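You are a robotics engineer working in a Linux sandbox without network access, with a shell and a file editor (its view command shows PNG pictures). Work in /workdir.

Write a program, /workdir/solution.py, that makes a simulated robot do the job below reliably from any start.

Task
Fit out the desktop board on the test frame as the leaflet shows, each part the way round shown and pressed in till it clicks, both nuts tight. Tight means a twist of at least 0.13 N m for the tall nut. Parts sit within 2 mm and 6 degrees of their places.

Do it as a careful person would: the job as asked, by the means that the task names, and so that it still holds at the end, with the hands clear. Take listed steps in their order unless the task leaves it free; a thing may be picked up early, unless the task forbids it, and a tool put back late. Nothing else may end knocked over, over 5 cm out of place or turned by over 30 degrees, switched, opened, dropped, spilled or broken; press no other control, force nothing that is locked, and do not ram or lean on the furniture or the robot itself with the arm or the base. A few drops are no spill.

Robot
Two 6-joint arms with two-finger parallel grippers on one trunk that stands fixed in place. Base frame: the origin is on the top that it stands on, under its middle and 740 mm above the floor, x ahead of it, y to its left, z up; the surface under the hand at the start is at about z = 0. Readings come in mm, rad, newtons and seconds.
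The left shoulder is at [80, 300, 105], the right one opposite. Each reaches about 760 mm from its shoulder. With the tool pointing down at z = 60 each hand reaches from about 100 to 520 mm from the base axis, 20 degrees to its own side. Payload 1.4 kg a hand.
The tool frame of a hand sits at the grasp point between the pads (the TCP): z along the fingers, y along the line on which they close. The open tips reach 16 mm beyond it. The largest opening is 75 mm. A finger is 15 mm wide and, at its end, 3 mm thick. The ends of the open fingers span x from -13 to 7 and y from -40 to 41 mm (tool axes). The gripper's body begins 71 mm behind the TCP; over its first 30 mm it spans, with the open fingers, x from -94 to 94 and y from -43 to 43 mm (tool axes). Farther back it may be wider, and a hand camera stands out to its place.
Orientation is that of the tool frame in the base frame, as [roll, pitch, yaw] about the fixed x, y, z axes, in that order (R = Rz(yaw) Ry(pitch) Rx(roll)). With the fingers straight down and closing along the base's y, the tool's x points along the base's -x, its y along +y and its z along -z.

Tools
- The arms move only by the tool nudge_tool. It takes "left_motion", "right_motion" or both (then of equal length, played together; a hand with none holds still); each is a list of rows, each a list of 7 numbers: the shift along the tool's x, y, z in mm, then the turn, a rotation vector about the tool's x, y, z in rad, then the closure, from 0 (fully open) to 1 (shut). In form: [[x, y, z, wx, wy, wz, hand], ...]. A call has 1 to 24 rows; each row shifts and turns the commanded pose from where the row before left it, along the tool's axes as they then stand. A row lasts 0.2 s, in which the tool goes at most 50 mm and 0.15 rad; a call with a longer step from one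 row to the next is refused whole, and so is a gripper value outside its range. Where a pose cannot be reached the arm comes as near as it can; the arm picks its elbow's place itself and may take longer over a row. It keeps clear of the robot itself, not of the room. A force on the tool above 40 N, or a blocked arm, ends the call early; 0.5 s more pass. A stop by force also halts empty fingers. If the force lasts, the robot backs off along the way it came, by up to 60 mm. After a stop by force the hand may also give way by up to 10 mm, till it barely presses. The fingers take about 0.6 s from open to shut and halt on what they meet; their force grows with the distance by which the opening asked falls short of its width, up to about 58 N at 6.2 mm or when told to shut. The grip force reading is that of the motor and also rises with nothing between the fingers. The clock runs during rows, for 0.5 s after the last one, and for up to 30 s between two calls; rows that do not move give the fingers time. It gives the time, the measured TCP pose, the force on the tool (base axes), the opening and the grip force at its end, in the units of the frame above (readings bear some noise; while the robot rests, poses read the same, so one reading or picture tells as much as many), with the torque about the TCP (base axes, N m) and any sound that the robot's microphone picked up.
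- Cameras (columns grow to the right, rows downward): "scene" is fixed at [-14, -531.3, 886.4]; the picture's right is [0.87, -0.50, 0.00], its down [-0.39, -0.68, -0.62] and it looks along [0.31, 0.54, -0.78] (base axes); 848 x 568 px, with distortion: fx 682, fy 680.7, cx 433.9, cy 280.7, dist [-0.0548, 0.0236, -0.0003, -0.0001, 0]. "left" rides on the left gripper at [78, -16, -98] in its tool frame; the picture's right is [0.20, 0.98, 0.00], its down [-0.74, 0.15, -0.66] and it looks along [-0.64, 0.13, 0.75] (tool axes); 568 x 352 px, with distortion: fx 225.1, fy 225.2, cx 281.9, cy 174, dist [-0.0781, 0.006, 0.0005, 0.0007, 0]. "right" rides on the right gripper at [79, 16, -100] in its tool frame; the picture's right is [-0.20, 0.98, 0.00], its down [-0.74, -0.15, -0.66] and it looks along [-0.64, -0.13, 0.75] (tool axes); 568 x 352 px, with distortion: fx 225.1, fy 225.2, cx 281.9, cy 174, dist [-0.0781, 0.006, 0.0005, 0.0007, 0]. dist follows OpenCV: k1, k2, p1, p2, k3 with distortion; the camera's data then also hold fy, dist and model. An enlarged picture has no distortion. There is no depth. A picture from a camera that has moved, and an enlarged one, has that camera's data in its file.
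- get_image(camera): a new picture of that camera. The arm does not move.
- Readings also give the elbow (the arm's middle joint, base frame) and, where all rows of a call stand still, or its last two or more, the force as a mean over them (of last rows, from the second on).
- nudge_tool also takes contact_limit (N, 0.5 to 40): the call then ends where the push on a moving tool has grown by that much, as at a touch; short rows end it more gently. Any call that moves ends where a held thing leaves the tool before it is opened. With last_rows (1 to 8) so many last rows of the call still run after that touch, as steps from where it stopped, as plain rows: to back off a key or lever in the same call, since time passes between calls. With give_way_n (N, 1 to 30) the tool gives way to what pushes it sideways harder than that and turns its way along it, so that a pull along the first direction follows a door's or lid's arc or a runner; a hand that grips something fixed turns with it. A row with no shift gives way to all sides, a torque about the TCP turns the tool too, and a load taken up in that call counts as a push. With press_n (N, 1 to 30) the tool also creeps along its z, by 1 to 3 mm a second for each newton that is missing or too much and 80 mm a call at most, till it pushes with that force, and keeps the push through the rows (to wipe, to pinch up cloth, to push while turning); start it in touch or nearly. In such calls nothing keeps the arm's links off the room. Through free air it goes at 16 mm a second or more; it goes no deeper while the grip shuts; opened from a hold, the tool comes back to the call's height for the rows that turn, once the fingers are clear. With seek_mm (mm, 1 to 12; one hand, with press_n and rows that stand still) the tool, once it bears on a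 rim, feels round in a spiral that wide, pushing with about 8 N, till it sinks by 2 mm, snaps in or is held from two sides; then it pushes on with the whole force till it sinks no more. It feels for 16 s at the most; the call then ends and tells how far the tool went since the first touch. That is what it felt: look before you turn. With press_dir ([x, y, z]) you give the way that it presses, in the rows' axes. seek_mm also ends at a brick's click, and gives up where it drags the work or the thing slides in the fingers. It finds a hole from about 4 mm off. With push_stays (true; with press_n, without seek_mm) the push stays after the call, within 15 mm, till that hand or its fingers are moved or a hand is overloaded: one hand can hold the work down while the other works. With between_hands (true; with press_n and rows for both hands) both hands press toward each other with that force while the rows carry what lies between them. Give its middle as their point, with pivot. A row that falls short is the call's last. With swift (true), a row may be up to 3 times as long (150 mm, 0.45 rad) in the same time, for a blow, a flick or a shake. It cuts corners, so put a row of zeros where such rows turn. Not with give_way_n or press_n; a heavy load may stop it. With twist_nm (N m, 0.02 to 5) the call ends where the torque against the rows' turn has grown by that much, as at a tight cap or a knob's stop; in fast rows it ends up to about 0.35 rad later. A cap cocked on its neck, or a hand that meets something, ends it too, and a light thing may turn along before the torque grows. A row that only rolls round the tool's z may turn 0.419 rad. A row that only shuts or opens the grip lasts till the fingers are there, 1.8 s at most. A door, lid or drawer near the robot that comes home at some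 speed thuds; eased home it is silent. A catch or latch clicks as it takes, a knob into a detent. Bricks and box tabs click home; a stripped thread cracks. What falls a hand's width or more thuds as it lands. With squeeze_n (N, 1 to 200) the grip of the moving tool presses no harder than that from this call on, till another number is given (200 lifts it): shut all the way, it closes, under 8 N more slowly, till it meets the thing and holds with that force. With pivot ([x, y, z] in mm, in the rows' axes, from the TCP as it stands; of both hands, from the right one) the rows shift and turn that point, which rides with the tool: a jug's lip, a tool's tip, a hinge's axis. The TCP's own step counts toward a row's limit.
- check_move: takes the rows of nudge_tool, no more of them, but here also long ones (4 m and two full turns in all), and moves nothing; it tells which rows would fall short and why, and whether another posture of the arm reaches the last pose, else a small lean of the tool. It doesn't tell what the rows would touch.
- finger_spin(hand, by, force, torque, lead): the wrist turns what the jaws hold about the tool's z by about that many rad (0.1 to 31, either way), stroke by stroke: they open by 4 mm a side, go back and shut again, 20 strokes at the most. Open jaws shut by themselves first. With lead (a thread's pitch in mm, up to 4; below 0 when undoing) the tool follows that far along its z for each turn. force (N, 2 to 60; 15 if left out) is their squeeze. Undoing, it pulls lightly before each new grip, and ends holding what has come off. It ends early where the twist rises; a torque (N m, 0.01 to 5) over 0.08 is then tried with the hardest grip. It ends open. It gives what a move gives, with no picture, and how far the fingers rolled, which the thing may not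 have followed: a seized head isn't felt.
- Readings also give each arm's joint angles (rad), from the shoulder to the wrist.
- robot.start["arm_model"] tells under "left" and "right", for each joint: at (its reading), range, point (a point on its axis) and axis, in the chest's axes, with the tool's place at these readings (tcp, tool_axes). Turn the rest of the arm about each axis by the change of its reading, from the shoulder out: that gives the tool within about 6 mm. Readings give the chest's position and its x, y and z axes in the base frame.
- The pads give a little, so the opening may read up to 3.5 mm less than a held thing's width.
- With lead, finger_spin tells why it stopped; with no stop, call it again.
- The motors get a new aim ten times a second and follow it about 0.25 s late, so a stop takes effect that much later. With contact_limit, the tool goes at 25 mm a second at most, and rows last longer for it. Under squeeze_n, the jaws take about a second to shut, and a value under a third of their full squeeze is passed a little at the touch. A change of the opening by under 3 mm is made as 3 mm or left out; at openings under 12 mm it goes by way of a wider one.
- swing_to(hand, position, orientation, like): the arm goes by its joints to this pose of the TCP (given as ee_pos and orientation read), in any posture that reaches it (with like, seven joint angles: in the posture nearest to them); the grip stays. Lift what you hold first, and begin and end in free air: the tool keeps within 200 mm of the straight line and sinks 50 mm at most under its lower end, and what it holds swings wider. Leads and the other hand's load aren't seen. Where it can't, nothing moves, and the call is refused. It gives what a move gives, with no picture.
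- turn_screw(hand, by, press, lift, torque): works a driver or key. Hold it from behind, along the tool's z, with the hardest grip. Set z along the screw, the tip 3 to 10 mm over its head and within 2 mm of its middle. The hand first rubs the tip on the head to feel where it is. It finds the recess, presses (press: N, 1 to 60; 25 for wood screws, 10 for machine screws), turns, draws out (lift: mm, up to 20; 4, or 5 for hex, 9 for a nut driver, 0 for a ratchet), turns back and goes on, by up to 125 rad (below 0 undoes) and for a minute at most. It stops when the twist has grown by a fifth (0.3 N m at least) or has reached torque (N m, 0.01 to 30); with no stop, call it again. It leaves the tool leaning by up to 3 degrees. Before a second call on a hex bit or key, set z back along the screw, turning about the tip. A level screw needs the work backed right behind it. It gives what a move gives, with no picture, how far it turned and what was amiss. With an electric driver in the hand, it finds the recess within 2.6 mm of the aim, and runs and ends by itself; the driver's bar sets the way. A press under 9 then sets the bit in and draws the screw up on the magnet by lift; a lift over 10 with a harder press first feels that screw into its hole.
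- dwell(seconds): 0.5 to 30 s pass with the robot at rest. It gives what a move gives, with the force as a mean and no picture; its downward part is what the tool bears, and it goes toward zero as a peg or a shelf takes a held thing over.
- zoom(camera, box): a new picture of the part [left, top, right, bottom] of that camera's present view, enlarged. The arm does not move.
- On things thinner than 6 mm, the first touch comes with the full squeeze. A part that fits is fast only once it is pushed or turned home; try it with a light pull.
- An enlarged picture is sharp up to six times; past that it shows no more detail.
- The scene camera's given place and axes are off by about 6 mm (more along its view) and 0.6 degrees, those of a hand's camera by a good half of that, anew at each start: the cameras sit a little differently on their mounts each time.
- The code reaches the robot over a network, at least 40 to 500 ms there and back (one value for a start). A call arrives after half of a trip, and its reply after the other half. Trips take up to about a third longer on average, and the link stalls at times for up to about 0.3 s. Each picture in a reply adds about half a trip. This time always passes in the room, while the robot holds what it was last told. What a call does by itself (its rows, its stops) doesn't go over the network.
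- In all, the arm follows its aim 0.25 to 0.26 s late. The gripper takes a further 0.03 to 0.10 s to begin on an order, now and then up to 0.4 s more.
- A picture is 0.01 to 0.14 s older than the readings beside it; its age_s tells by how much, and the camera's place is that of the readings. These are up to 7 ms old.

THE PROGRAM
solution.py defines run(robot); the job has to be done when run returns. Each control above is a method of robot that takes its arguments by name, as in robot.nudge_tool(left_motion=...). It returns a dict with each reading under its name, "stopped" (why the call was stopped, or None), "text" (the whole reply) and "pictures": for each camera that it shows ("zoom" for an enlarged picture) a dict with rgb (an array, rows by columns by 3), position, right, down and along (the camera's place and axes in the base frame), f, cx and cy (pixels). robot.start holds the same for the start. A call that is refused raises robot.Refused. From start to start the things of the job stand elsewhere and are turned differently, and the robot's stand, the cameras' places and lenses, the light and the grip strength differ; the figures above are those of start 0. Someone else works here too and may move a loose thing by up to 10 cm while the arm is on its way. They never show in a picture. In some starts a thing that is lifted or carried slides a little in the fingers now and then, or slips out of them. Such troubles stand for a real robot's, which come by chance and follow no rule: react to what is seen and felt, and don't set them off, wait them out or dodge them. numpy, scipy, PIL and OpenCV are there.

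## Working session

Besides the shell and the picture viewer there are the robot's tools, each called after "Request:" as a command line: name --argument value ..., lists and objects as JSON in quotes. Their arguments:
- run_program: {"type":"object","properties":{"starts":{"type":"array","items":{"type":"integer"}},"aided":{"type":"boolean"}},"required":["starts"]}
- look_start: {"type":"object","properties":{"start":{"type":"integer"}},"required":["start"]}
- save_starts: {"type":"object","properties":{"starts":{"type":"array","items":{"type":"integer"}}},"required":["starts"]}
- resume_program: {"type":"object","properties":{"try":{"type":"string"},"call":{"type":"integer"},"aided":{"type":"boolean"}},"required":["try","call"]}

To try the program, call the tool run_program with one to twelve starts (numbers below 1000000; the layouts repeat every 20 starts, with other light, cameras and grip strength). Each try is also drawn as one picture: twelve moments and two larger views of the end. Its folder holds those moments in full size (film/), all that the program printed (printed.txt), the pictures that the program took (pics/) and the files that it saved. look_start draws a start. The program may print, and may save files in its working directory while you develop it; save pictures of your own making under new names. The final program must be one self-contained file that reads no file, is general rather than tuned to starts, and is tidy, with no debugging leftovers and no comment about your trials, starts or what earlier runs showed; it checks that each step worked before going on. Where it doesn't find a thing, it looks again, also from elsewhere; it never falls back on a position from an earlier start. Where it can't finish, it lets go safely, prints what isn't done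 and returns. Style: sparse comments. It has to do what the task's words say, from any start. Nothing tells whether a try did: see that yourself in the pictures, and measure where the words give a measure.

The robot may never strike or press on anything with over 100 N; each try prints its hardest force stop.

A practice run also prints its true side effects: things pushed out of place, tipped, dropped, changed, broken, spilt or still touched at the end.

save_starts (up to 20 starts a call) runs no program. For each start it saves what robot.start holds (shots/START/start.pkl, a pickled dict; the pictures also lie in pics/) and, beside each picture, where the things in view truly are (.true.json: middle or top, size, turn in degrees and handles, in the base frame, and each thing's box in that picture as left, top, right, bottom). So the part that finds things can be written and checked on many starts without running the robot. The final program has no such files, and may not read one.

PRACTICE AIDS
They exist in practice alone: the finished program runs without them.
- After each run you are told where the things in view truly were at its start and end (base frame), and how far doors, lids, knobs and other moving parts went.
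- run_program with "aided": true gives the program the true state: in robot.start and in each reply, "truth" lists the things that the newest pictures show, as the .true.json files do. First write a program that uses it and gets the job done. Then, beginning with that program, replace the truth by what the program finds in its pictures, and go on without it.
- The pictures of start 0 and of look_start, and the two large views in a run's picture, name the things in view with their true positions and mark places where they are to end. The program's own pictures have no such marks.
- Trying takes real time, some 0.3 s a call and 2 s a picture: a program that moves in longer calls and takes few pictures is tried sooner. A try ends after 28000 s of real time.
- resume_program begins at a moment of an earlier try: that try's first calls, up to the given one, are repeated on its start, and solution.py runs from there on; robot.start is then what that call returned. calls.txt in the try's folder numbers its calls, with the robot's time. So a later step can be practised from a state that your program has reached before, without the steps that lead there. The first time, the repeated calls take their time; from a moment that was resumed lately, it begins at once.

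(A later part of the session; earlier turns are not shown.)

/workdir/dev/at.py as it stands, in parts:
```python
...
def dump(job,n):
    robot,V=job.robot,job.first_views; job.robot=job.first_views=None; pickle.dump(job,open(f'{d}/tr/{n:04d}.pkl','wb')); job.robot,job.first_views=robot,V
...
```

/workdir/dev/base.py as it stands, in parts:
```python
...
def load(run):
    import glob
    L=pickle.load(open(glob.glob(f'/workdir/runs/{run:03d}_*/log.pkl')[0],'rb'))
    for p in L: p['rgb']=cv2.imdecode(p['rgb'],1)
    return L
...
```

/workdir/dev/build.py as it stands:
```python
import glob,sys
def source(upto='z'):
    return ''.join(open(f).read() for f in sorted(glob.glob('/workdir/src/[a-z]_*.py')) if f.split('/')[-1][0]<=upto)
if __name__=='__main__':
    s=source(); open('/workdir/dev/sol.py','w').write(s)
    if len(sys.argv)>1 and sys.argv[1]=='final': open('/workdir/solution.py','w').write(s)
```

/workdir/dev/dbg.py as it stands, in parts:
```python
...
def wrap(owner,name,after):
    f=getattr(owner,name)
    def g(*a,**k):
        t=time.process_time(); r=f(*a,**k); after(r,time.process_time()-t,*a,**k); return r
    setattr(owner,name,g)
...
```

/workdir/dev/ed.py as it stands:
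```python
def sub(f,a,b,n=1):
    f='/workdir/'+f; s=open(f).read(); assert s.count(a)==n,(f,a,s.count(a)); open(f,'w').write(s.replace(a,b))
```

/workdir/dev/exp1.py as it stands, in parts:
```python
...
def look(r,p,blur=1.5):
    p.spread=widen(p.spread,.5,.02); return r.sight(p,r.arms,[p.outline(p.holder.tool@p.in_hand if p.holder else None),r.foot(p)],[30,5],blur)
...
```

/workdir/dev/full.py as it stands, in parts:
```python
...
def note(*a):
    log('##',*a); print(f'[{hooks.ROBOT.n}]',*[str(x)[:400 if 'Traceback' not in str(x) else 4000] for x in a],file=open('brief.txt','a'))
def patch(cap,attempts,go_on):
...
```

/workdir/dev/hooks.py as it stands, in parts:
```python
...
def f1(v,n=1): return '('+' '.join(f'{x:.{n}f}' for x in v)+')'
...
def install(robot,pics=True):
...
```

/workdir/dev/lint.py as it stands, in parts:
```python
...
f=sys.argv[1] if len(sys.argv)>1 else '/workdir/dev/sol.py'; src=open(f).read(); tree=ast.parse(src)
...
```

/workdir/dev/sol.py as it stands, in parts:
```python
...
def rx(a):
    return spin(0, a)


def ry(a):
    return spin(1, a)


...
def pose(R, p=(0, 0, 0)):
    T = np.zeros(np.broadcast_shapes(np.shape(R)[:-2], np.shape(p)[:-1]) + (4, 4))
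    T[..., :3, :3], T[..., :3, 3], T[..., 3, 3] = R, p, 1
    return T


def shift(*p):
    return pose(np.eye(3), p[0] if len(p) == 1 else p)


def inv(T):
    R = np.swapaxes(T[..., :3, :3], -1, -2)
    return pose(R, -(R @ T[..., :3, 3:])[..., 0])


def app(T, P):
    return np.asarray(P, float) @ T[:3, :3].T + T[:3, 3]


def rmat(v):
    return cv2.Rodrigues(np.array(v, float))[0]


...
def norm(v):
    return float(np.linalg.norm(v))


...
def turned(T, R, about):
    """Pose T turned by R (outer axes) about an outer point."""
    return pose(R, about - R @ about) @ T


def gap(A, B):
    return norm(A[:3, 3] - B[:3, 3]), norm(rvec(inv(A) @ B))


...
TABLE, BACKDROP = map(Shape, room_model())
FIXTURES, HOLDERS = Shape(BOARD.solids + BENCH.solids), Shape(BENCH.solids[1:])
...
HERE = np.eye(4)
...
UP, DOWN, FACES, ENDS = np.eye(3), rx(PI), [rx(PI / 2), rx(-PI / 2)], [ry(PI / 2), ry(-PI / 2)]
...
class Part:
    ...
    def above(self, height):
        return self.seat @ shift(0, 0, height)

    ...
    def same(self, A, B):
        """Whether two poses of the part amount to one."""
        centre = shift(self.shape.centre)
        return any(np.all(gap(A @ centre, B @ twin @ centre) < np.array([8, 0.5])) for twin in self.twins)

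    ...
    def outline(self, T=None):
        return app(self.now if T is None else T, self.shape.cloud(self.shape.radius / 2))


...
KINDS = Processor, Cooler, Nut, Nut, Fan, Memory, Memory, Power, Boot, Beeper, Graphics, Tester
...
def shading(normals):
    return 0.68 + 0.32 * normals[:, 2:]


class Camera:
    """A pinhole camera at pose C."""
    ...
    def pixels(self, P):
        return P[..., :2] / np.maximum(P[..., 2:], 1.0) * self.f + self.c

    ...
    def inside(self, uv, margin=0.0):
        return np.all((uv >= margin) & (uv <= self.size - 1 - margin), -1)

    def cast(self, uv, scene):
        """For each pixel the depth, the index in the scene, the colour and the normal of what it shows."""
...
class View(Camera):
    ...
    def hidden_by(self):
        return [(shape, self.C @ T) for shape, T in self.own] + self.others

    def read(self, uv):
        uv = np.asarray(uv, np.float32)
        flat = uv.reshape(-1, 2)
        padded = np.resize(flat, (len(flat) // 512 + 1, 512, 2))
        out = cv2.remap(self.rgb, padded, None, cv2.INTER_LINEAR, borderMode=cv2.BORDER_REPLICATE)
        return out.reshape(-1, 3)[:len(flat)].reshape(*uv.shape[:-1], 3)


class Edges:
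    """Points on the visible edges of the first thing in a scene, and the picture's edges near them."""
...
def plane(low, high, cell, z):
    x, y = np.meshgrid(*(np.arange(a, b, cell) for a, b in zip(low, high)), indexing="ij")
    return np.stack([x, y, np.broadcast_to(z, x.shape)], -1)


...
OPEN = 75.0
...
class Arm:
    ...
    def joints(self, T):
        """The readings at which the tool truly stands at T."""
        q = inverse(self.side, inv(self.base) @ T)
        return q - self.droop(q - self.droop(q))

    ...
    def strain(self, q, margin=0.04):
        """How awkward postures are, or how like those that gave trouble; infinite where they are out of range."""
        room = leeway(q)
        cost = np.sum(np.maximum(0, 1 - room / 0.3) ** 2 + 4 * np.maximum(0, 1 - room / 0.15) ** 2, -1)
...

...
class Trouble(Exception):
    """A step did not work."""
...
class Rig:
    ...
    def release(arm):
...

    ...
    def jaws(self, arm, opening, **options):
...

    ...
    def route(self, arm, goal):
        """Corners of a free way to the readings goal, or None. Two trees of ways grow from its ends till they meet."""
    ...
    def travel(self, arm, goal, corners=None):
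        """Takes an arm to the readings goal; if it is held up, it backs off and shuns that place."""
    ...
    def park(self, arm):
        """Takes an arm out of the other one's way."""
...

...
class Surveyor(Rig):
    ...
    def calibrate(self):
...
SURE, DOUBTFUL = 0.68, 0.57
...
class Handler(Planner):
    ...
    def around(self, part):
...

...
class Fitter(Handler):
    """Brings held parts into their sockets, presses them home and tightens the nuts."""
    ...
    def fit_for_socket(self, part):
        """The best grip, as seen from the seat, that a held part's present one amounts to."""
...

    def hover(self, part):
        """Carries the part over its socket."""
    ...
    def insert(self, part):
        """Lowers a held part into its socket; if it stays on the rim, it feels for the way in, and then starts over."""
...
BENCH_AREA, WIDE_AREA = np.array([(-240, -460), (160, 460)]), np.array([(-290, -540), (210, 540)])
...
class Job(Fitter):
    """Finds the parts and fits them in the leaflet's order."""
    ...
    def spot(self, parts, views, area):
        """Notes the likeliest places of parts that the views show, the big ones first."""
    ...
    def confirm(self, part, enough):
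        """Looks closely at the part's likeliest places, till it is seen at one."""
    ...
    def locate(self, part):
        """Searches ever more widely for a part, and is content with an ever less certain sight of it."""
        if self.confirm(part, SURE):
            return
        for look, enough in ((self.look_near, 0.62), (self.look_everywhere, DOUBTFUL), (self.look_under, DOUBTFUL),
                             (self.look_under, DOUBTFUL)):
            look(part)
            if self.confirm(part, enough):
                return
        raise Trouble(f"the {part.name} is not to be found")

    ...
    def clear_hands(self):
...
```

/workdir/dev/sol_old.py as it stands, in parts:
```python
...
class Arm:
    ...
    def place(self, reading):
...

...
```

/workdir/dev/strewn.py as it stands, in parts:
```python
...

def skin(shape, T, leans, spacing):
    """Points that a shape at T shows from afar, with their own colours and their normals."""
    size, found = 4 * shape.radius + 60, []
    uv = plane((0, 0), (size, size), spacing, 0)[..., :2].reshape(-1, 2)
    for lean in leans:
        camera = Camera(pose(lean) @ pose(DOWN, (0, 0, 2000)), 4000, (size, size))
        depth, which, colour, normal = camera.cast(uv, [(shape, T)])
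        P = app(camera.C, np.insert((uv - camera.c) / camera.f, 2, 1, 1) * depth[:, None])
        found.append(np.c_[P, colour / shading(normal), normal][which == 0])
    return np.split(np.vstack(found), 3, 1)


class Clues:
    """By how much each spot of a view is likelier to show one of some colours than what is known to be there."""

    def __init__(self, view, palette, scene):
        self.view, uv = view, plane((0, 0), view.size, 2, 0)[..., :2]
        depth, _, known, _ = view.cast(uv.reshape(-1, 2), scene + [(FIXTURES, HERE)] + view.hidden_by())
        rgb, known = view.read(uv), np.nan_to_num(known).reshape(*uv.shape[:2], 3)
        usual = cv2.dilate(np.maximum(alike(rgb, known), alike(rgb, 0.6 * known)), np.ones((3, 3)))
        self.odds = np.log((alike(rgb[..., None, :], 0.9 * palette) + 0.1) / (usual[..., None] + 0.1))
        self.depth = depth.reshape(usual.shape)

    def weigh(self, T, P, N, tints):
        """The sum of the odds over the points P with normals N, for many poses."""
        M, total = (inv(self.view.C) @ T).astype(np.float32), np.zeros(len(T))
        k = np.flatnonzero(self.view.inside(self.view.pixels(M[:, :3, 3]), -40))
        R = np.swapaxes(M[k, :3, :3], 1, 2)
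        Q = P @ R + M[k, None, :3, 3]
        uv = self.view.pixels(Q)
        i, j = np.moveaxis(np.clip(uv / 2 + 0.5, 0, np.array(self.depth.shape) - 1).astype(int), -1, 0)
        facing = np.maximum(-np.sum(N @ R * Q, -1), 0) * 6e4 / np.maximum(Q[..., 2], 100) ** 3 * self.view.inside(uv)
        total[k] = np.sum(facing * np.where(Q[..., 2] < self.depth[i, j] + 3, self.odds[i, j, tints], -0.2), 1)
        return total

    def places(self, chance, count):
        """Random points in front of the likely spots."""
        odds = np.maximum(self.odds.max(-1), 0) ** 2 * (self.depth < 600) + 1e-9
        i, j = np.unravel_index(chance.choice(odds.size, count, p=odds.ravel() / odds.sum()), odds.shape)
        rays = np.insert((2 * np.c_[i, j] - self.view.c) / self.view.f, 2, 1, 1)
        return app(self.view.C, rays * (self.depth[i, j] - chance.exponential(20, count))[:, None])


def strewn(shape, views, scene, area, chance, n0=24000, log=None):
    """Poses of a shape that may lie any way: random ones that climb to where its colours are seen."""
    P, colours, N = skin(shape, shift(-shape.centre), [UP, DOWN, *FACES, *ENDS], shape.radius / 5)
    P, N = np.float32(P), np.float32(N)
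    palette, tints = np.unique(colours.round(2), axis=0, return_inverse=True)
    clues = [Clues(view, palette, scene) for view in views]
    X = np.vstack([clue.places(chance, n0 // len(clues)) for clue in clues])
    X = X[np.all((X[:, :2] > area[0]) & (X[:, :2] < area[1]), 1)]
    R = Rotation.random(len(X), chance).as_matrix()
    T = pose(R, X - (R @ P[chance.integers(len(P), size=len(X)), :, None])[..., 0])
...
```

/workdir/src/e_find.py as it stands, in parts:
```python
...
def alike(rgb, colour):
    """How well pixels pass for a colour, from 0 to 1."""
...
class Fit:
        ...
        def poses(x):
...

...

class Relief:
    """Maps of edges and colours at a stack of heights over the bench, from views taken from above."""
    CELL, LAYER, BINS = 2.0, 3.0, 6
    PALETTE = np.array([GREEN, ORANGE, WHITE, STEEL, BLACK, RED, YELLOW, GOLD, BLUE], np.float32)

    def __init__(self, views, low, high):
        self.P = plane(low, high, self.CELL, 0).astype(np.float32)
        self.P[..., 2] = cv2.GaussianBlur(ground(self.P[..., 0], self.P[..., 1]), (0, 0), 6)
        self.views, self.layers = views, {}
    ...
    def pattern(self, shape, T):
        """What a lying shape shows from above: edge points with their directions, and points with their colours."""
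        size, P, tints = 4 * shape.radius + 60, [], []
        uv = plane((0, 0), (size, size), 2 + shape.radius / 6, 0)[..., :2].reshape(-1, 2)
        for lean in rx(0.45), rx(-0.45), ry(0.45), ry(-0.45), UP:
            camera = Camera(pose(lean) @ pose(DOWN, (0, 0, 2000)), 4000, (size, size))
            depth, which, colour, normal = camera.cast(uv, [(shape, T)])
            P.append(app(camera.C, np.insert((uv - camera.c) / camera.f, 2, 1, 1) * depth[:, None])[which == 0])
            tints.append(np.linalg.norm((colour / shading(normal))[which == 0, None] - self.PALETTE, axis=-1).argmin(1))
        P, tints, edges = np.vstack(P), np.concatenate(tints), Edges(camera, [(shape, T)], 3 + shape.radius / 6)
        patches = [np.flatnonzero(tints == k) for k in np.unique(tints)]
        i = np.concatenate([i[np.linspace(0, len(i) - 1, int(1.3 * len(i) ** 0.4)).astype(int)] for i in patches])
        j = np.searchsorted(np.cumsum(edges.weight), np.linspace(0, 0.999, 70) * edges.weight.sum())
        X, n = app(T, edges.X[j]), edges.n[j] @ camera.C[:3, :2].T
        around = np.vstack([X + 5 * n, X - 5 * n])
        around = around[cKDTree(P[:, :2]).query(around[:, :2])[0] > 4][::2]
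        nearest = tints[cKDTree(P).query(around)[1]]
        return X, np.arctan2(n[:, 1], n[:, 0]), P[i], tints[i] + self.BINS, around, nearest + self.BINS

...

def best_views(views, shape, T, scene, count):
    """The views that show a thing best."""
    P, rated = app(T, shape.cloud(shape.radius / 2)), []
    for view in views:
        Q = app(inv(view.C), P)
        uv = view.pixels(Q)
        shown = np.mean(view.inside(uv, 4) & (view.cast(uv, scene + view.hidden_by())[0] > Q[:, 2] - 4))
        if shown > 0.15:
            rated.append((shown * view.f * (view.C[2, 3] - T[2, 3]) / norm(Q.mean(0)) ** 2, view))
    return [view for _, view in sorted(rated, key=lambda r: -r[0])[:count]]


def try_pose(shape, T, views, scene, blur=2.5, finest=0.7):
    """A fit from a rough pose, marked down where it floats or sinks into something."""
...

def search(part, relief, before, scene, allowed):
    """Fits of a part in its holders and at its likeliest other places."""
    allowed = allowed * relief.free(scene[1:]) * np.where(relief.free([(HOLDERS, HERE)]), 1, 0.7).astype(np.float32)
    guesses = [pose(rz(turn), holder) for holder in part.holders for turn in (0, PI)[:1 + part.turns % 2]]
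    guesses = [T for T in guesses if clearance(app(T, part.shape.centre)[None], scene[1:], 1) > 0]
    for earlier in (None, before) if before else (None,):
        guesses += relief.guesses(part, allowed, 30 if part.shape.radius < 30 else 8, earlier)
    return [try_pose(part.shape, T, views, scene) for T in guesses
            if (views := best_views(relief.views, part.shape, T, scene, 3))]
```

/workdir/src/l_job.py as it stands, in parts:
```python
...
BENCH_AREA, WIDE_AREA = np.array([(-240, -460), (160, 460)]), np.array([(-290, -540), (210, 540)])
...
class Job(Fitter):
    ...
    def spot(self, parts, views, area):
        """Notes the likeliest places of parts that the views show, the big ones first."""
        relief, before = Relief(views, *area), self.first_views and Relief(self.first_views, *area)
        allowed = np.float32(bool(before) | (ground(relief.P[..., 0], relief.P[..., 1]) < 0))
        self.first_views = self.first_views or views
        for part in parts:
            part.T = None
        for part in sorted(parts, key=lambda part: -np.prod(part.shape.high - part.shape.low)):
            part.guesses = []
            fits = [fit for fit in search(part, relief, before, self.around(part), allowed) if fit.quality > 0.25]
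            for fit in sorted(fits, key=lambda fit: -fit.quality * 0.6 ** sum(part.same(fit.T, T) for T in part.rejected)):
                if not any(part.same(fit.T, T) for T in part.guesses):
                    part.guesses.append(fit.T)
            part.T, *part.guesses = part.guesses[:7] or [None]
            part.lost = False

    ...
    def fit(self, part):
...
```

View /tmp/a.png

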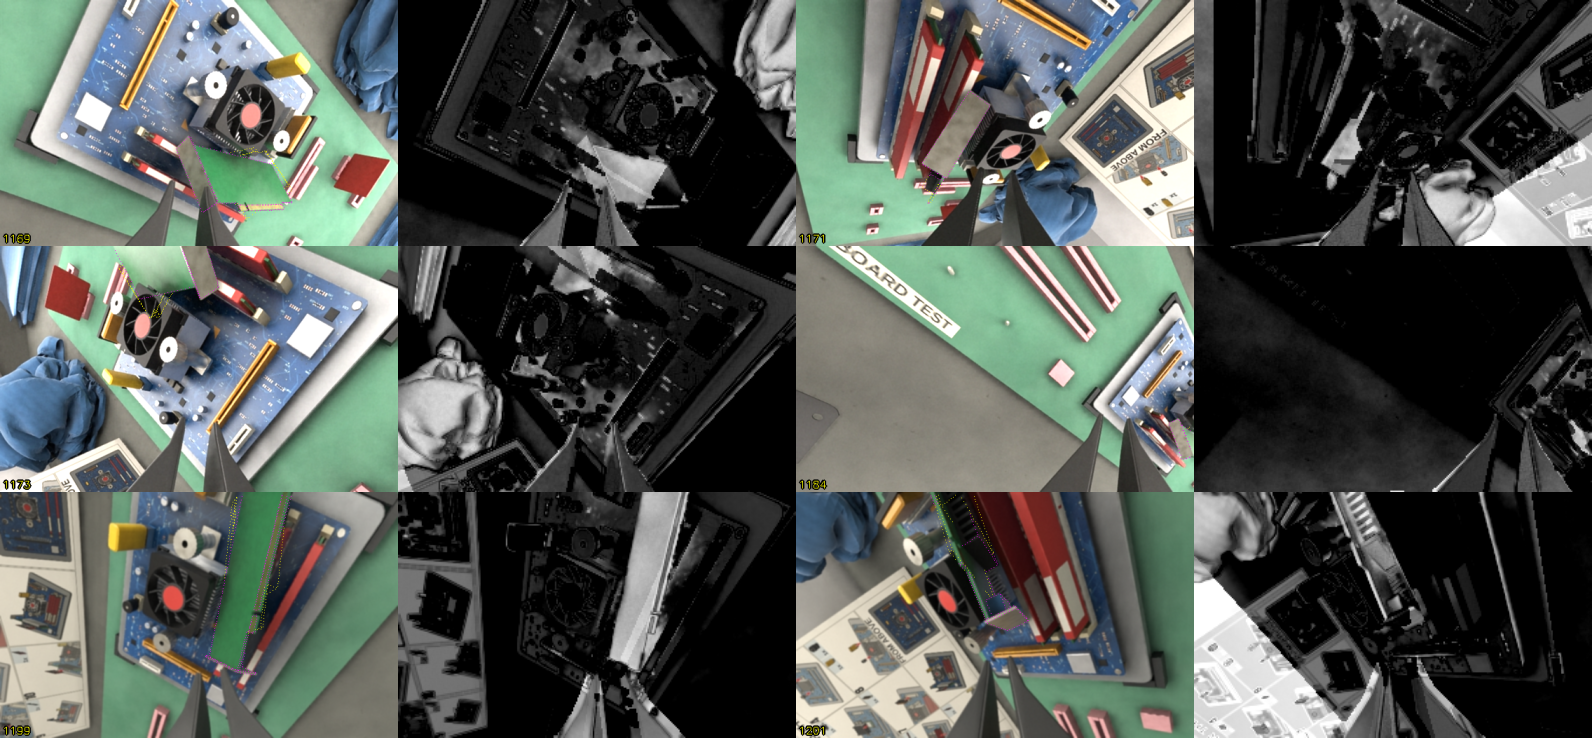

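```bash
cd /workdir; python3 - <<'E'
import sys; sys.path.insert(0,'/workdir/dev')
from ed import sub
sub('src/e_find.py','''class Relief:''','''def skin(shape, T, leans, spacing):
    """Points that a shape at T shows to leaning cameras high above, their colours and normals, and the last camera."""
    size, found = 4 * shape.radius + 60, []
    uv = plane((0, 0), (size, size), spacing, 0)[..., :2].reshape(-1, 2)
    for lean in leans:
        camera = Camera(pose(lean) @ pose(DOWN, (0, 0, 2000)), 4000, (size, size))
        depth, which, colour, normal = camera.cast(uv, [(shape, T)])
        P = app(camera.C, np.insert((uv - camera.c) / camera.f, 2, 1, 1) * depth[:, None])
        found.append(np.c_[P, colour / shading(normal), normal][which == 0])
    return *np.split(np.vstack(found), 3, 1), camera


class Relief:''')
sub('src/e_find.py','''        size, P, tints = 4 * shape.radius + 60, [], []
        uv = plane((0, 0), (size, size), 2 + shape.radius / 6, 0)[..., :2].reshape(-1, 2)
        for lean in rx(0.45), rx(-0.45), ry(0.45), ry(-0.45), UP:
            camera = Camera(pose(lean) @ pose(DOWN, (0, 0, 2000)), 4000, (size, size))
            depth, which, colour, normal = camera.cast(uv, [(shape, T)])
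            P.append(app(camera.C, np.insert((uv - camera.c) / camera.f, 2, 1, 1) * depth[:, None])[which == 0])
            tints.append(np.linalg.norm((colour / shading(normal))[which == 0, None] - self.PALETTE, axis=-1).argmin(1))
        P, tints, edges = np.vstack(P), np.concatenate(tints), Edges(camera, [(shape, T)], 3 + shape.radius / 6)
''','''        P, colours, _, camera = skin(shape, T, [rx(0.45), rx(-0.45), ry(0.45), ry(-0.45), UP], 2 + shape.radius / 6)
        tints, edges = cdist(colours, self.PALETTE).argmin(1), Edges(camera, [(shape, T)], 3 + shape.radius / 6)
''')
sub('src/e_find.py','''def best_views(''','''class Clues:
    """By how much each spot of a view is likelier to show one of some colours than what is known to be there."""

    def __init__(self, view, palette, scene):
        self.view, uv = view, plane((0, 0), view.size, 2, 0)[..., :2]
        depth, _, known, _ = view.cast(uv.reshape(-1, 2), scene + [(FIXTURES, HERE)] + view.hidden_by())
        rgb, known = view.read(uv), np.nan_to_num(known).reshape(*uv.shape[:2], 3)
        usual = cv2.dilate(np.maximum(alike(rgb, known), alike(rgb, 0.6 * known)), np.ones((3, 3)))
        self.odds = np.log((alike(rgb[..., None, :], 0.9 * palette) + 0.1) / (usual[..., None] + 0.1))
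        self.depth = depth.reshape(usual.shape)

    def places(self, chance, count):
        """Random points in front of the likely spots."""
        odds = np.maximum(self.odds.max(-1), 0) ** 2 * (self.depth < 600) + 1e-9
        i, j = np.unravel_index(chance.choice(odds.size, count, p=odds.ravel() / odds.sum()), odds.shape)
        rays = np.insert((2 * np.c_[i, j] - self.view.c) / self.view.f, 2, 1, 1)
        return app(self.view.C, rays * (self.depth[i, j] - chance.exponential(20, count))[:, None])

    def weigh(self, T, P, N, tints):
        """The odds over the area that points P with normals N cover in the picture, for many poses."""
        view, M, total = self.view, (inv(self.view.C) @ T).astype(np.float32), np.zeros(len(T))
        k = np.flatnonzero(view.inside(view.pixels(M[:, :3, 3]), -P.max() * view.f / 150))
        R = np.swapaxes(M[k, :3, :3], 1, 2)
        Q = P @ R + M[k, None, :3, 3]
        uv = view.pixels(Q)
        i, j = np.moveaxis(np.clip(uv / 2 + 0.5, 0, np.array(self.depth.shape) - 1).astype(int), -1, 0)
        area = np.maximum(-np.sum(N @ R * Q, -1), 0) / np.maximum(Q[..., 2], 100) ** 3 * view.inside(uv)
        total[k] = np.sum(area * np.where(Q[..., 2] < self.depth[i, j] + 3, self.odds[i, j, tints], -0.2), 1)
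        return total


def strewn(part, views, scene, area, chance):
    """Poses of a part that may have fallen any way and on anything: random ones that climb to where its colours are."""
    centre, radius = shift(part.shape.centre), part.shape.radius
    P, colours, N, _ = skin(part.shape, inv(centre), [UP, DOWN, *FACES, *ENDS], radius / 5)
    palette, tints = np.unique(colours.round(2), axis=0, return_inverse=True)
    clues = [Clues(view, palette, scene) for view in views]

    def weigh(T):
        return sum(clue.weigh(T, np.float32(P), np.float32(N), tints) for clue in clues)

    def leaders(count):
        """The best poses, but only so many at one place."""
        order = np.argsort(-score)
        _, cell = np.unique(T[order, :2, 3] // (radius + 15), axis=0, return_inverse=True)
        rank = np.cumsum(cell[:, None] == np.arange(cell.max() + 1), 0)[np.arange(len(cell)), cell]
        return order[rank <= count / 8][:count]

    X = np.vstack([clue.places(chance, 16000 // len(clues)) for clue in clues])
    X = X[np.all((X[:, :2] > area[0]) & (X[:, :2] < np.minimum(area[1], (150, 900))), 1)]
    if not len(X):
        return []
    R = Rotation.random(len(X), chance).as_matrix()
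    T = pose(R, X - (R @ chance.choice(P, len(X))[..., None])[..., 0])
    score, kept = weigh(T), []
    for reach in np.geomspace(0.35, 0.04, 70):
        k = leaders(int(2e4 * reach ** 2) + 250)
        x = chance.normal(0, reach, (len(k), 6)) * chance.uniform(0, 1, (len(k), 6))
        moved = T[k] @ pose(Rotation.from_rotvec(x[:, 3:]).as_matrix(), 0.7 * radius * x[:, :3])
        new = weigh(moved)
        T, score = np.where((new > score[k])[:, None, None], moved, T[k]), np.maximum(new, score[k])
    for A in T[np.argsort(-score)] @ inv(centre):
        near = [B for B in kept if gap(A @ centre, B @ centre)[0] < radius]
        if len(kept) < 30 and len(near) < 8 and not any(part.same(A, B) for B in near):
            kept.append(A)
    return kept


def best_views(''')
sub('src/e_find.py','''def search(part, relief, before, scene, allowed):
    """Fits of a part in its holders and at its likeliest other places."""''','''def search(part, relief, before, scene, allowed, hints):
    """Fits of a part in its holders, at its likeliest other places and at some hinted poses."""''')
sub('src/e_find.py','''    return [try_pose(part.shape, T, views, scene) for T in guesses
            if (views''','''    return [try_pose(part.shape, T, views, scene, blur) for poses, blur in ((guesses, 2.5), (hints, 4)) for T in poses
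            if (views''')
sub('src/l_job.py','''            part.guesses = []
            fits = [fit for fit in search(part, relief, before, self.around(part), allowed) if fit.quality > 0.25]
''','''            part.guesses, scene = [], self.around(part)
            hints = strewn(part, views, scene, area, self.chance) if part is self.current else []
            fits = [fit for fit in search(part, relief, before, scene, allowed, hints) if fit.quality > 0.25]
''')
E
python3 dev/build.py; python3 dev/lint.py
cat > /tmp/s4.py <<'E'
import sys; sys.path.insert(0,'/workdir/dev')
from dbg import *
V,Ts=pickle.load(open('/workdir/dev/offc/v108.pkl','rb'))
for v in V: v.rgb=v.rgb.astype(np.float32)
things=[K() for K in KINDS]; g=things[10]; T0=pickle.load(open('/workdir/dev/offc/t108.pkl','rb'))
scene=[(TABLE,HERE)]+[(p.shape,T) for p,T in zip(things,Ts) if T is not None]
V=V[:4] if sys.argv[1]=='n' else V[4:]
for seed in range(int(sys.argv[2])):
    t=time.time(); K=strewn(g,V,scene,WIDE_AREA,np.random.default_rng(seed)); t1=time.time()-t
    F=[(try_pose(g.shape,A,W,scene,4),k) for k,A in enumerate(K) if (W:=best_views(V,g.shape,A,scene,3))]
    F.sort(key=lambda f:-f[0].quality)
    print(f'{t1:.0f}s {time.time()-t:.0f}s',len(K),' '.join(f'#{k} q{f.quality:.2f} {np.round(gap(f.T,T0),1)}' for f,k in F[:5]))
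E
python3 /tmp/s4.py n 6 > /tmp/o1 2>&1 & python3 /tmp/s4.py e 3 > /tmp/o2 2>&1; wait; cat /tmp/o1 /tmp/o2
```

```text
unused: []
long lines: [] lines 2575
7s 10s 30 #0 q0.51 [3.9 0. ] #4 q0.38 [21.5  0.1] #1 q0.34 [18.2  0.2] #6 q0.30 [9.6 0.4] #5 q0.30 [5.4 0.4]
7s 10s 30 #0 q0.57 [0.5 0. ] #1 q0.57 [0.6 0. ] #4 q0.41 [12.1  0.1] #3 q0.36 [23.3  0.2] #7 q0.36 [20.8  0. ]
6s 10s 30 #1 q0.57 [0.6 0. ] #0 q0.51 [3.9 0. ] #5 q0.36 [2.2 0.2] #6 q0.33 [11.7  0.2] #2 q0.31 [10.9  0.3]
6s 10s 30 #1 q0.57 [0.6 0. ] #0 q0.57 [0.6 0. ] #2 q0.56 [0.5 0. ] #3 q0.33 [18.6  0.3] #4 q0.29 [64.   3.1]
7s 10s 30 #3 q0.54 [0.3 0. ] #1 q0.50 [5.3 0. ] #6 q0.39 [18.1  0. ] #4 q0.39 [19.9  0.1] #0 q0.34 [10.2  0.3]
7s 12s 30 #0 q0.57 [0.7 0. ] #4 q0.53 [0.4 0. ] #6 q0.42 [11.9  0.1] #3 q0.39 [19.2  0.1] #5 q0.32 [3.8 0.2]
22s 27s 30 #2 q0.34 [6.6 0. ] #6 q0.33 [5.3 0.1] #4 q0.28 [12.2  0.2] #1 q0.22 [57.1  3. ] #0 q0.20 [64.6  3. ]
21s 27s 30 #1 q0.24 [64.9  3. ] #2 q0.24 [13.2  0.2] #5 q0.22 [28.2  0.1] #0 q0.21 [66.7  3.1] #4 q0.21 [72.3  3. ]
25s 29s 30 #0 q0.34 [7.  0.1] #4 q0.31 [14.4  0. ] #1 q0.30 [10.   0.1] #14 q0.14 [227.7   3.1] #2 q0.13 [68.2  3. ]
```

```bash
cd /workdir; cat dev/full.py dev/hooks.py dev/stub.py; cat dev/br.py | head -40; df -h /workdir | tail -1; du -sh runs
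```

```text
import sys,os; sys.path.insert(0,'/workdir/dev')
from hooks import *
import hooks
class Cap(BaseException): pass
def note(*a):
    log('##',*a); print(f'[{hooks.ROBOT.n}]',*[str(x)[:400 if 'Traceback' not in str(x) else 4000] for x in a],file=open('brief.txt','a'))
def patch(cap,attempts,go_on):
    sol.print=lambda *a:note(*a); sol.ATTEMPTS=attempts
    fit=Job.fit
    def fit2(self,part):
        checkpoint(self); t=hooks.ROBOT.t; note('>',part.name)
        try: fit(self,part)
        except Trouble as e:
            if not go_on: raise
            note('FAILED',e); self.clear_hands(); return
        o=part.offset(); note(f'ok {part.name} {o[0]:.1f} {o[1]:.1f} {np.degrees(o[2]):.1f} k{part.clicks} {hooks.ROBOT.t-t:.0f}s')
    Job.fit=fit2
    for owner,name in ((Job,'look_near'),(Job,'look_under'),(Job,'look_everywhere'),(Job,'move_aside'),(Handler,'hand_over'),(Handler,'lay_down'),(Fitter,'shove'),(Fitter,'stands'),(Fitter,'poke'),(Job,'withdraw'),(Handler,'grasp'),(Fitter,'hover'),(Handler,'let_go'),(Fitter,'tighten')):
        def mk(f,name):
            def g(self,*a,**k):
                if name=='withdraw' and isinstance(sys.exc_info()[1],ValueError): note(traceback.format_exc())
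                if hooks.ROBOT.n>cap and name in('withdraw','grasp'): raise Cap()
                log('--',name,getattr(a[0],'name','') if a else ''); return f(self,*a,**k)
            return g
        setattr(owner,name,mk(getattr(owner,name),name))
    wrap(Job,'spot',lambda r,dt,self,parts,*a:log('spot',*[f'{p.name[:4]}{f1(p.T[:3,3],0) if p.T is not None else None}+{len(p.guesses)}' for p in parts],f'{dt:.0f}s'))
def end(job):
    print(f'calls {hooks.ROBOT.n} t {hooks.ROBOT.t:.0f} cpu {time.process_time():.0f}', 'undone',[p.name[:4] for p in job.things if not p.done])
def runner(cap=1650,attempts=4,go_on=True):
    def run(robot):
        robot=Log(robot); install(robot); patch(cap,attempts,go_on); jobs=[]
        wrap(Job,'__init__',lambda r,dt,self,*a:jobs.append(self))
        try: sol.run(robot)
        except Cap: note('CAP')
        except Exception:
            note(traceback.format_exc()); print('CRASH')
        end(jobs[0])
    return run
run=runner()
def resume(path,only=None,cap=900,attempts=4,skip=0):
    def run(robot):
        job=restore(robot,path); patch(cap,attempts,True)
        try:
            for p in [p for p in job.things if not p.done][skip:][:only]: job.fit(p)
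            job.clear_hands()
        except Cap: note('CAP')
        except Exception:
            note(traceback.format_exc()); print('CRASH')
        end(job)
    return run
from dbg import *
import os,traceback,builtins
LOG=None; ROBOT=None; NPIC=[0]
def log(*a):
    print(f'[{ROBOT.n} {ROBOT.t:.0f}s]',*a,file=LOG,flush=True)
def f1(v,n=1): return '('+' '.join(f'{x:.{n}f}' for x in v)+')'
def crop(v,shape,T,scene,text=None,size=(426,264),which=(0,1)):
    w=copy.copy(v); s=size[0]/v.size[0]
    w.rgb=cv2.resize(v.rgb,size,interpolation=cv2.INTER_AREA); w.f=v.f*s; w.c=(v.c+.5)*s-.5; w.size=np.array(size,float)
    return draw(w,[(shape,T),(FIXTURES,HERE)]+scene+v.hidden_by(),1,which,text)
def keep(fit,part):
    V=[dict(n=v.n,C=v.C,rough=v.rough,gain=v.arm.gain,stand=v.arm.name if v.stand is v.arm else v.n,side=v.arm.side,own=(v.op,v.own[0][1]),other=(v.op2,v.others[0][1])) for v in fit.views]
    names={id(t.shape):type(t).__name__ for t in RIG.things}
    pickle.dump(dict(n=ROBOT.n,part=type(part).__name__,T=fit.T,views=V,scene=[(names[id(s)],T) for s,T in fit.scene if id(s) in names],held=part.holder and part.holder.name,e=fit.edges,a=fit.anchored),FITS); FITS.flush()
def save_fit(fit,tag):
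    os.makedirs('fits',exist_ok=True)
    mont([crop(v,fit.shape,fit.T,fit.scene,f'{tag} e{fit.edges:.2f} a{fit.anchored:.2f}' if k==0 else None) for k,v in enumerate(fit.views)],f'fits/{ROBOT.n:04d}_{tag}.jpg',len(fit.views),1,['']*9)
def install(robot,pics=True):
    global LOG,ROBOT,FITS
    FITS=open('fits.pkl','wb')
    def snap(v,dt,self,arm,*a,**k):
        global RIG
        RIG=self; v.n=ROBOT.n; v.op=arm.opening; v.op2=arm.other.opening
    wrap(Rig,'snap',snap)
    ROBOT=robot; LOG=open('log.txt','w')
    def sight(fit,dt,self,part,arms,*a,**k):
        s=f'  sight e{fit.edges:.2f} a{fit.anchored:.2f} c{fit.colours:.2f}'
        if part.seat is not None and gap(fit.T,part.seat)[0]<40: s+=' seat'+f1(tw(inv(part.seat)@fit.T))
        if part.holder: s+=' tip'+f1(app(part.grip.G,[-1,0,TIP]))+' z'+f1(part.grip.G[:3,2],2)
        for arm in arms: s+=f' {arm.name[0]}fix'+f1(arm.tool[:3,3]-(inv(arm.fix)@arm.tool)[:3,3])
        log(s,f'{dt:.1f}s')
        keep(fit,part)
        if pics: save_fit(fit,part.name[:4])
    wrap(Handler,'sight',sight)
    def insp(fit,dt,self,part):
        log(f'inspect {part.name} e{fit.edges:.2f} c{fit.colours:.2f} t{fit.trust:.2f} at',f1(fit.T[:3,3]),'z',f1(fit.T[:3,2],2),f'{dt:.1f}s')
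        keep(fit,part)
        if pics: save_fit(fit,'i'+part.name[:4])
    wrap(Handler,'inspect',insp)
    def gs(g): return 'tip'+f1(app(g.G,[-1,0,TIP]),0)+' z'+f1(g.G[:3,2],1)+f' w{g.width}'
    wrap(Planner,'plan',lambda pl,dt,self,part,*a:log('plan',part.name,pl and [a.name[0]+' '+gs(g) for a,g in pl],f'{dt:.1f}s'))
    def call(rep,dt,self,control,**k):
        if control in('zoom','get_image'): return
        h='left' if 'left_motion' in k or k.get('hand')=='left' else 'right'; arm=getattr(self,h)
        opts={a:b for a,b in k.items() if 'motion' not in a and a not in('press_dir','pivot')}; rows=k.get(h+'_motion')
        extra={a:b for a,b in rep.items() if not a.startswith(('left','right','chest')) and a not in('t','text','pictures','stopped','truth') and not a.startswith('stop')}
        grip=rows and not np.any(np.array(rows)[:,:6])
        if opts or rep['stopped'] or extra or grip: log(f'  {h[0]} {control[:6]} {len(rows or [])} {opts} tip',f1(app(arm.tool,[0,0,TIP])),'F',f1(arm.force,0),f'open {arm.opening:.1f}'+(f' G{rep[h+"_gripper_force"]:.0f}' if arm.closure==1 else ''),(rep['stopped'] or '')[:75],extra or '')
    wrap(Rig,'call',call)
def checkpoint(r):
    os.makedirs('cp',exist_ok=True); robot=r.robot; r.robot=None
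    V=r.first_views; r.first_views=None
    if not os.path.exists('first.pkl'): pickle.dump(V,open('first.pkl','wb'))
    pickle.dump(r,open(f'cp/{ROBOT.n:04d}.pkl','wb')); r.robot=robot; r.first_views=V; log('CP')
def restore(robot,path):
    r=pickle.load(open(path,'rb')); r.robot=Log(robot); install(r.robot)
    r.first_views=pickle.load(open(os.path.dirname(path)+'/../first.pkl','rb'))
    for a in r.arms: a.take(robot.start)
    for p in r.things: p.shape=Shape(type(p).solids,p.shiny)
    return r
import sys; sys.path.insert(0,'/workdir/dev')
from full import run
import sys,glob,re
for d in sorted(glob.glob(f'/workdir/runs/{sys.argv[1]}*'),key=lambda d:int(d.split('start')[1].split('_')[0])):
    out=[]
    for l in open(d+'/brief.txt'):
        l=l.strip()
        m=re.match(r'\[(\d+)\] > (.*)',l)
        if m: n0=int(m[1]); name=m[2]; continue
        m=re.match(r'\[(\d+)\] ok .* ([\d.-]+) ([\d.-]+) ([\d.-]+) k(\d+) (\d+)s',l)
        if m: out.append(f'{name[:3]}{int(m[1])-n0}'+(f'({m[2]} {m[3]} {m[4]})' if float(m[2])>1.3 or abs(float(m[3]))>1.2 else '')+('' if int(m[5])==(0 if name in('processor','cooler','nut') else 1) else f'k{m[5]}')); continue
        l=re.sub(r'\] [a-z ]+: (the )?','] ',l); out.append('\n  '+l[:130]+' |' )
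    print('==',d.split('/')[-1],' '.join(out))
/dev/vda        252G   14G   69G  17% /
11G	runs
```

```bash
cd /workdir; python3 - <<'E'
import sys; sys.path.insert(0,'/workdir/dev')
from ed import sub
sub('src/l_job.py','''        for look, enough in ((self.look_near, 0.62), (self.look_everywhere, DOUBTFUL), (self.look_under, DOUBTFUL),
                             (self.look_under, DOUBTFUL)):
            look(part)
            if self.confirm(part, enough):
                return
''','''        for k, look in enumerate((self.look_near, self.look_everywhere, self.look_near, self.look_under, self.look_under)):
            look(part)
            if self.confirm(part, DOUBTFUL if k else 0.62):
                return
''')
E
cat > dev/drop.py <<'E'
"""practice of the recovery: lets chosen parts go over the board, once each"""
import sys,os; sys.path.insert(0,'/workdir/dev')
from full import *
import hooks
PLANS={0:([0,1,5],[10,9,2]),1:([0,1,5],[6,11,8]),2:([],[0,1,4,7]),3:([0,1,5],[7,10,11]),4:([0,1],[2,5,8,9]),6:([0,1,4],[10,2,11,5])}
def run(robot):
    n=int(os.getcwd().split('start')[1].split('_')[0]); plain,drops=PLANS[n]; rng=np.random.default_rng(n+int(os.getcwd().split('/')[-1][:3]))
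    robot=Log(robot); install(robot); patch(1500,3,True); job=Job(robot); hover=Fitter.hover; todo=[job.things[k] for k in drops]
    Job.tighten=lambda self,part:None
    def hover2(self,part):
        if part not in todo: return hover(self,part)
        arm=part.holder; grip=self.fit_for_socket(part); part.grip=grip; self.park(arm.other)
        for _ in range(200):
            T=turned(part.above(0),rmat(rng.normal(0,[.3,.3,.6])),app(part.seat,part.shape.centre)); c=app(T,part.shape.centre)
            T=shift(*(rng.uniform([-50,-60],[50,60])-c[:2]),72-part.outline(T)[:,2].min())@T
            q=arm.joints(T@grip.G)
            if np.isfinite(arm.strain(q)) and self.route(arm,q): break
        self.travel(arm,q); todo.remove(part); self.jaws(arm,min(grip.width+20,OPEN)); self.release(arm); part.lost=True
        note('DROP',part.name,f1(app(part.T,part.shape.centre),0)); raise Trouble('let go')
    Fitter.hover=hover2
    wrap(Job,'spot',lambda r,dt,self,parts,views,area:self.current and pickle.dump((self.things.index(self.current),[(p.T if not(p.lost or p.holder) else None) for p in self.things],[light(v) for v in views],area),open(f'spot{hooks.ROBOT.n:04d}.pkl','wb')))
    try:
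        job.spot(job.things,job.calibrate(),BENCH_AREA)
        for k in plain+drops: job.fit(job.things[k])
        job.clear_hands()
    except Cap: note('CAP')
    except Exception: note(traceback.format_exc()); print('CRASH')
    print('calls',hooks.ROBOT.n)
def light(v):
    w=copy.copy(v); w.rgb=v.rgb.astype(np.float16); w.arm=None; w.stand=v.n; return w
E
python3 dev/build.py; python3 dev/lint.py; cp dev/sol.py dev/sol_033.py
printf "import sys; sys.path.insert(0,'/workdir/dev')\nfrom drop import run\n" > solution.py; python3 -c "
import sys; sys.path.insert(0,'/workdir/dev')
import drop; print(drop.copy, drop.pickle, drop.traceback)"
```

```text
unused: []
long lines: [] lines 2574
```

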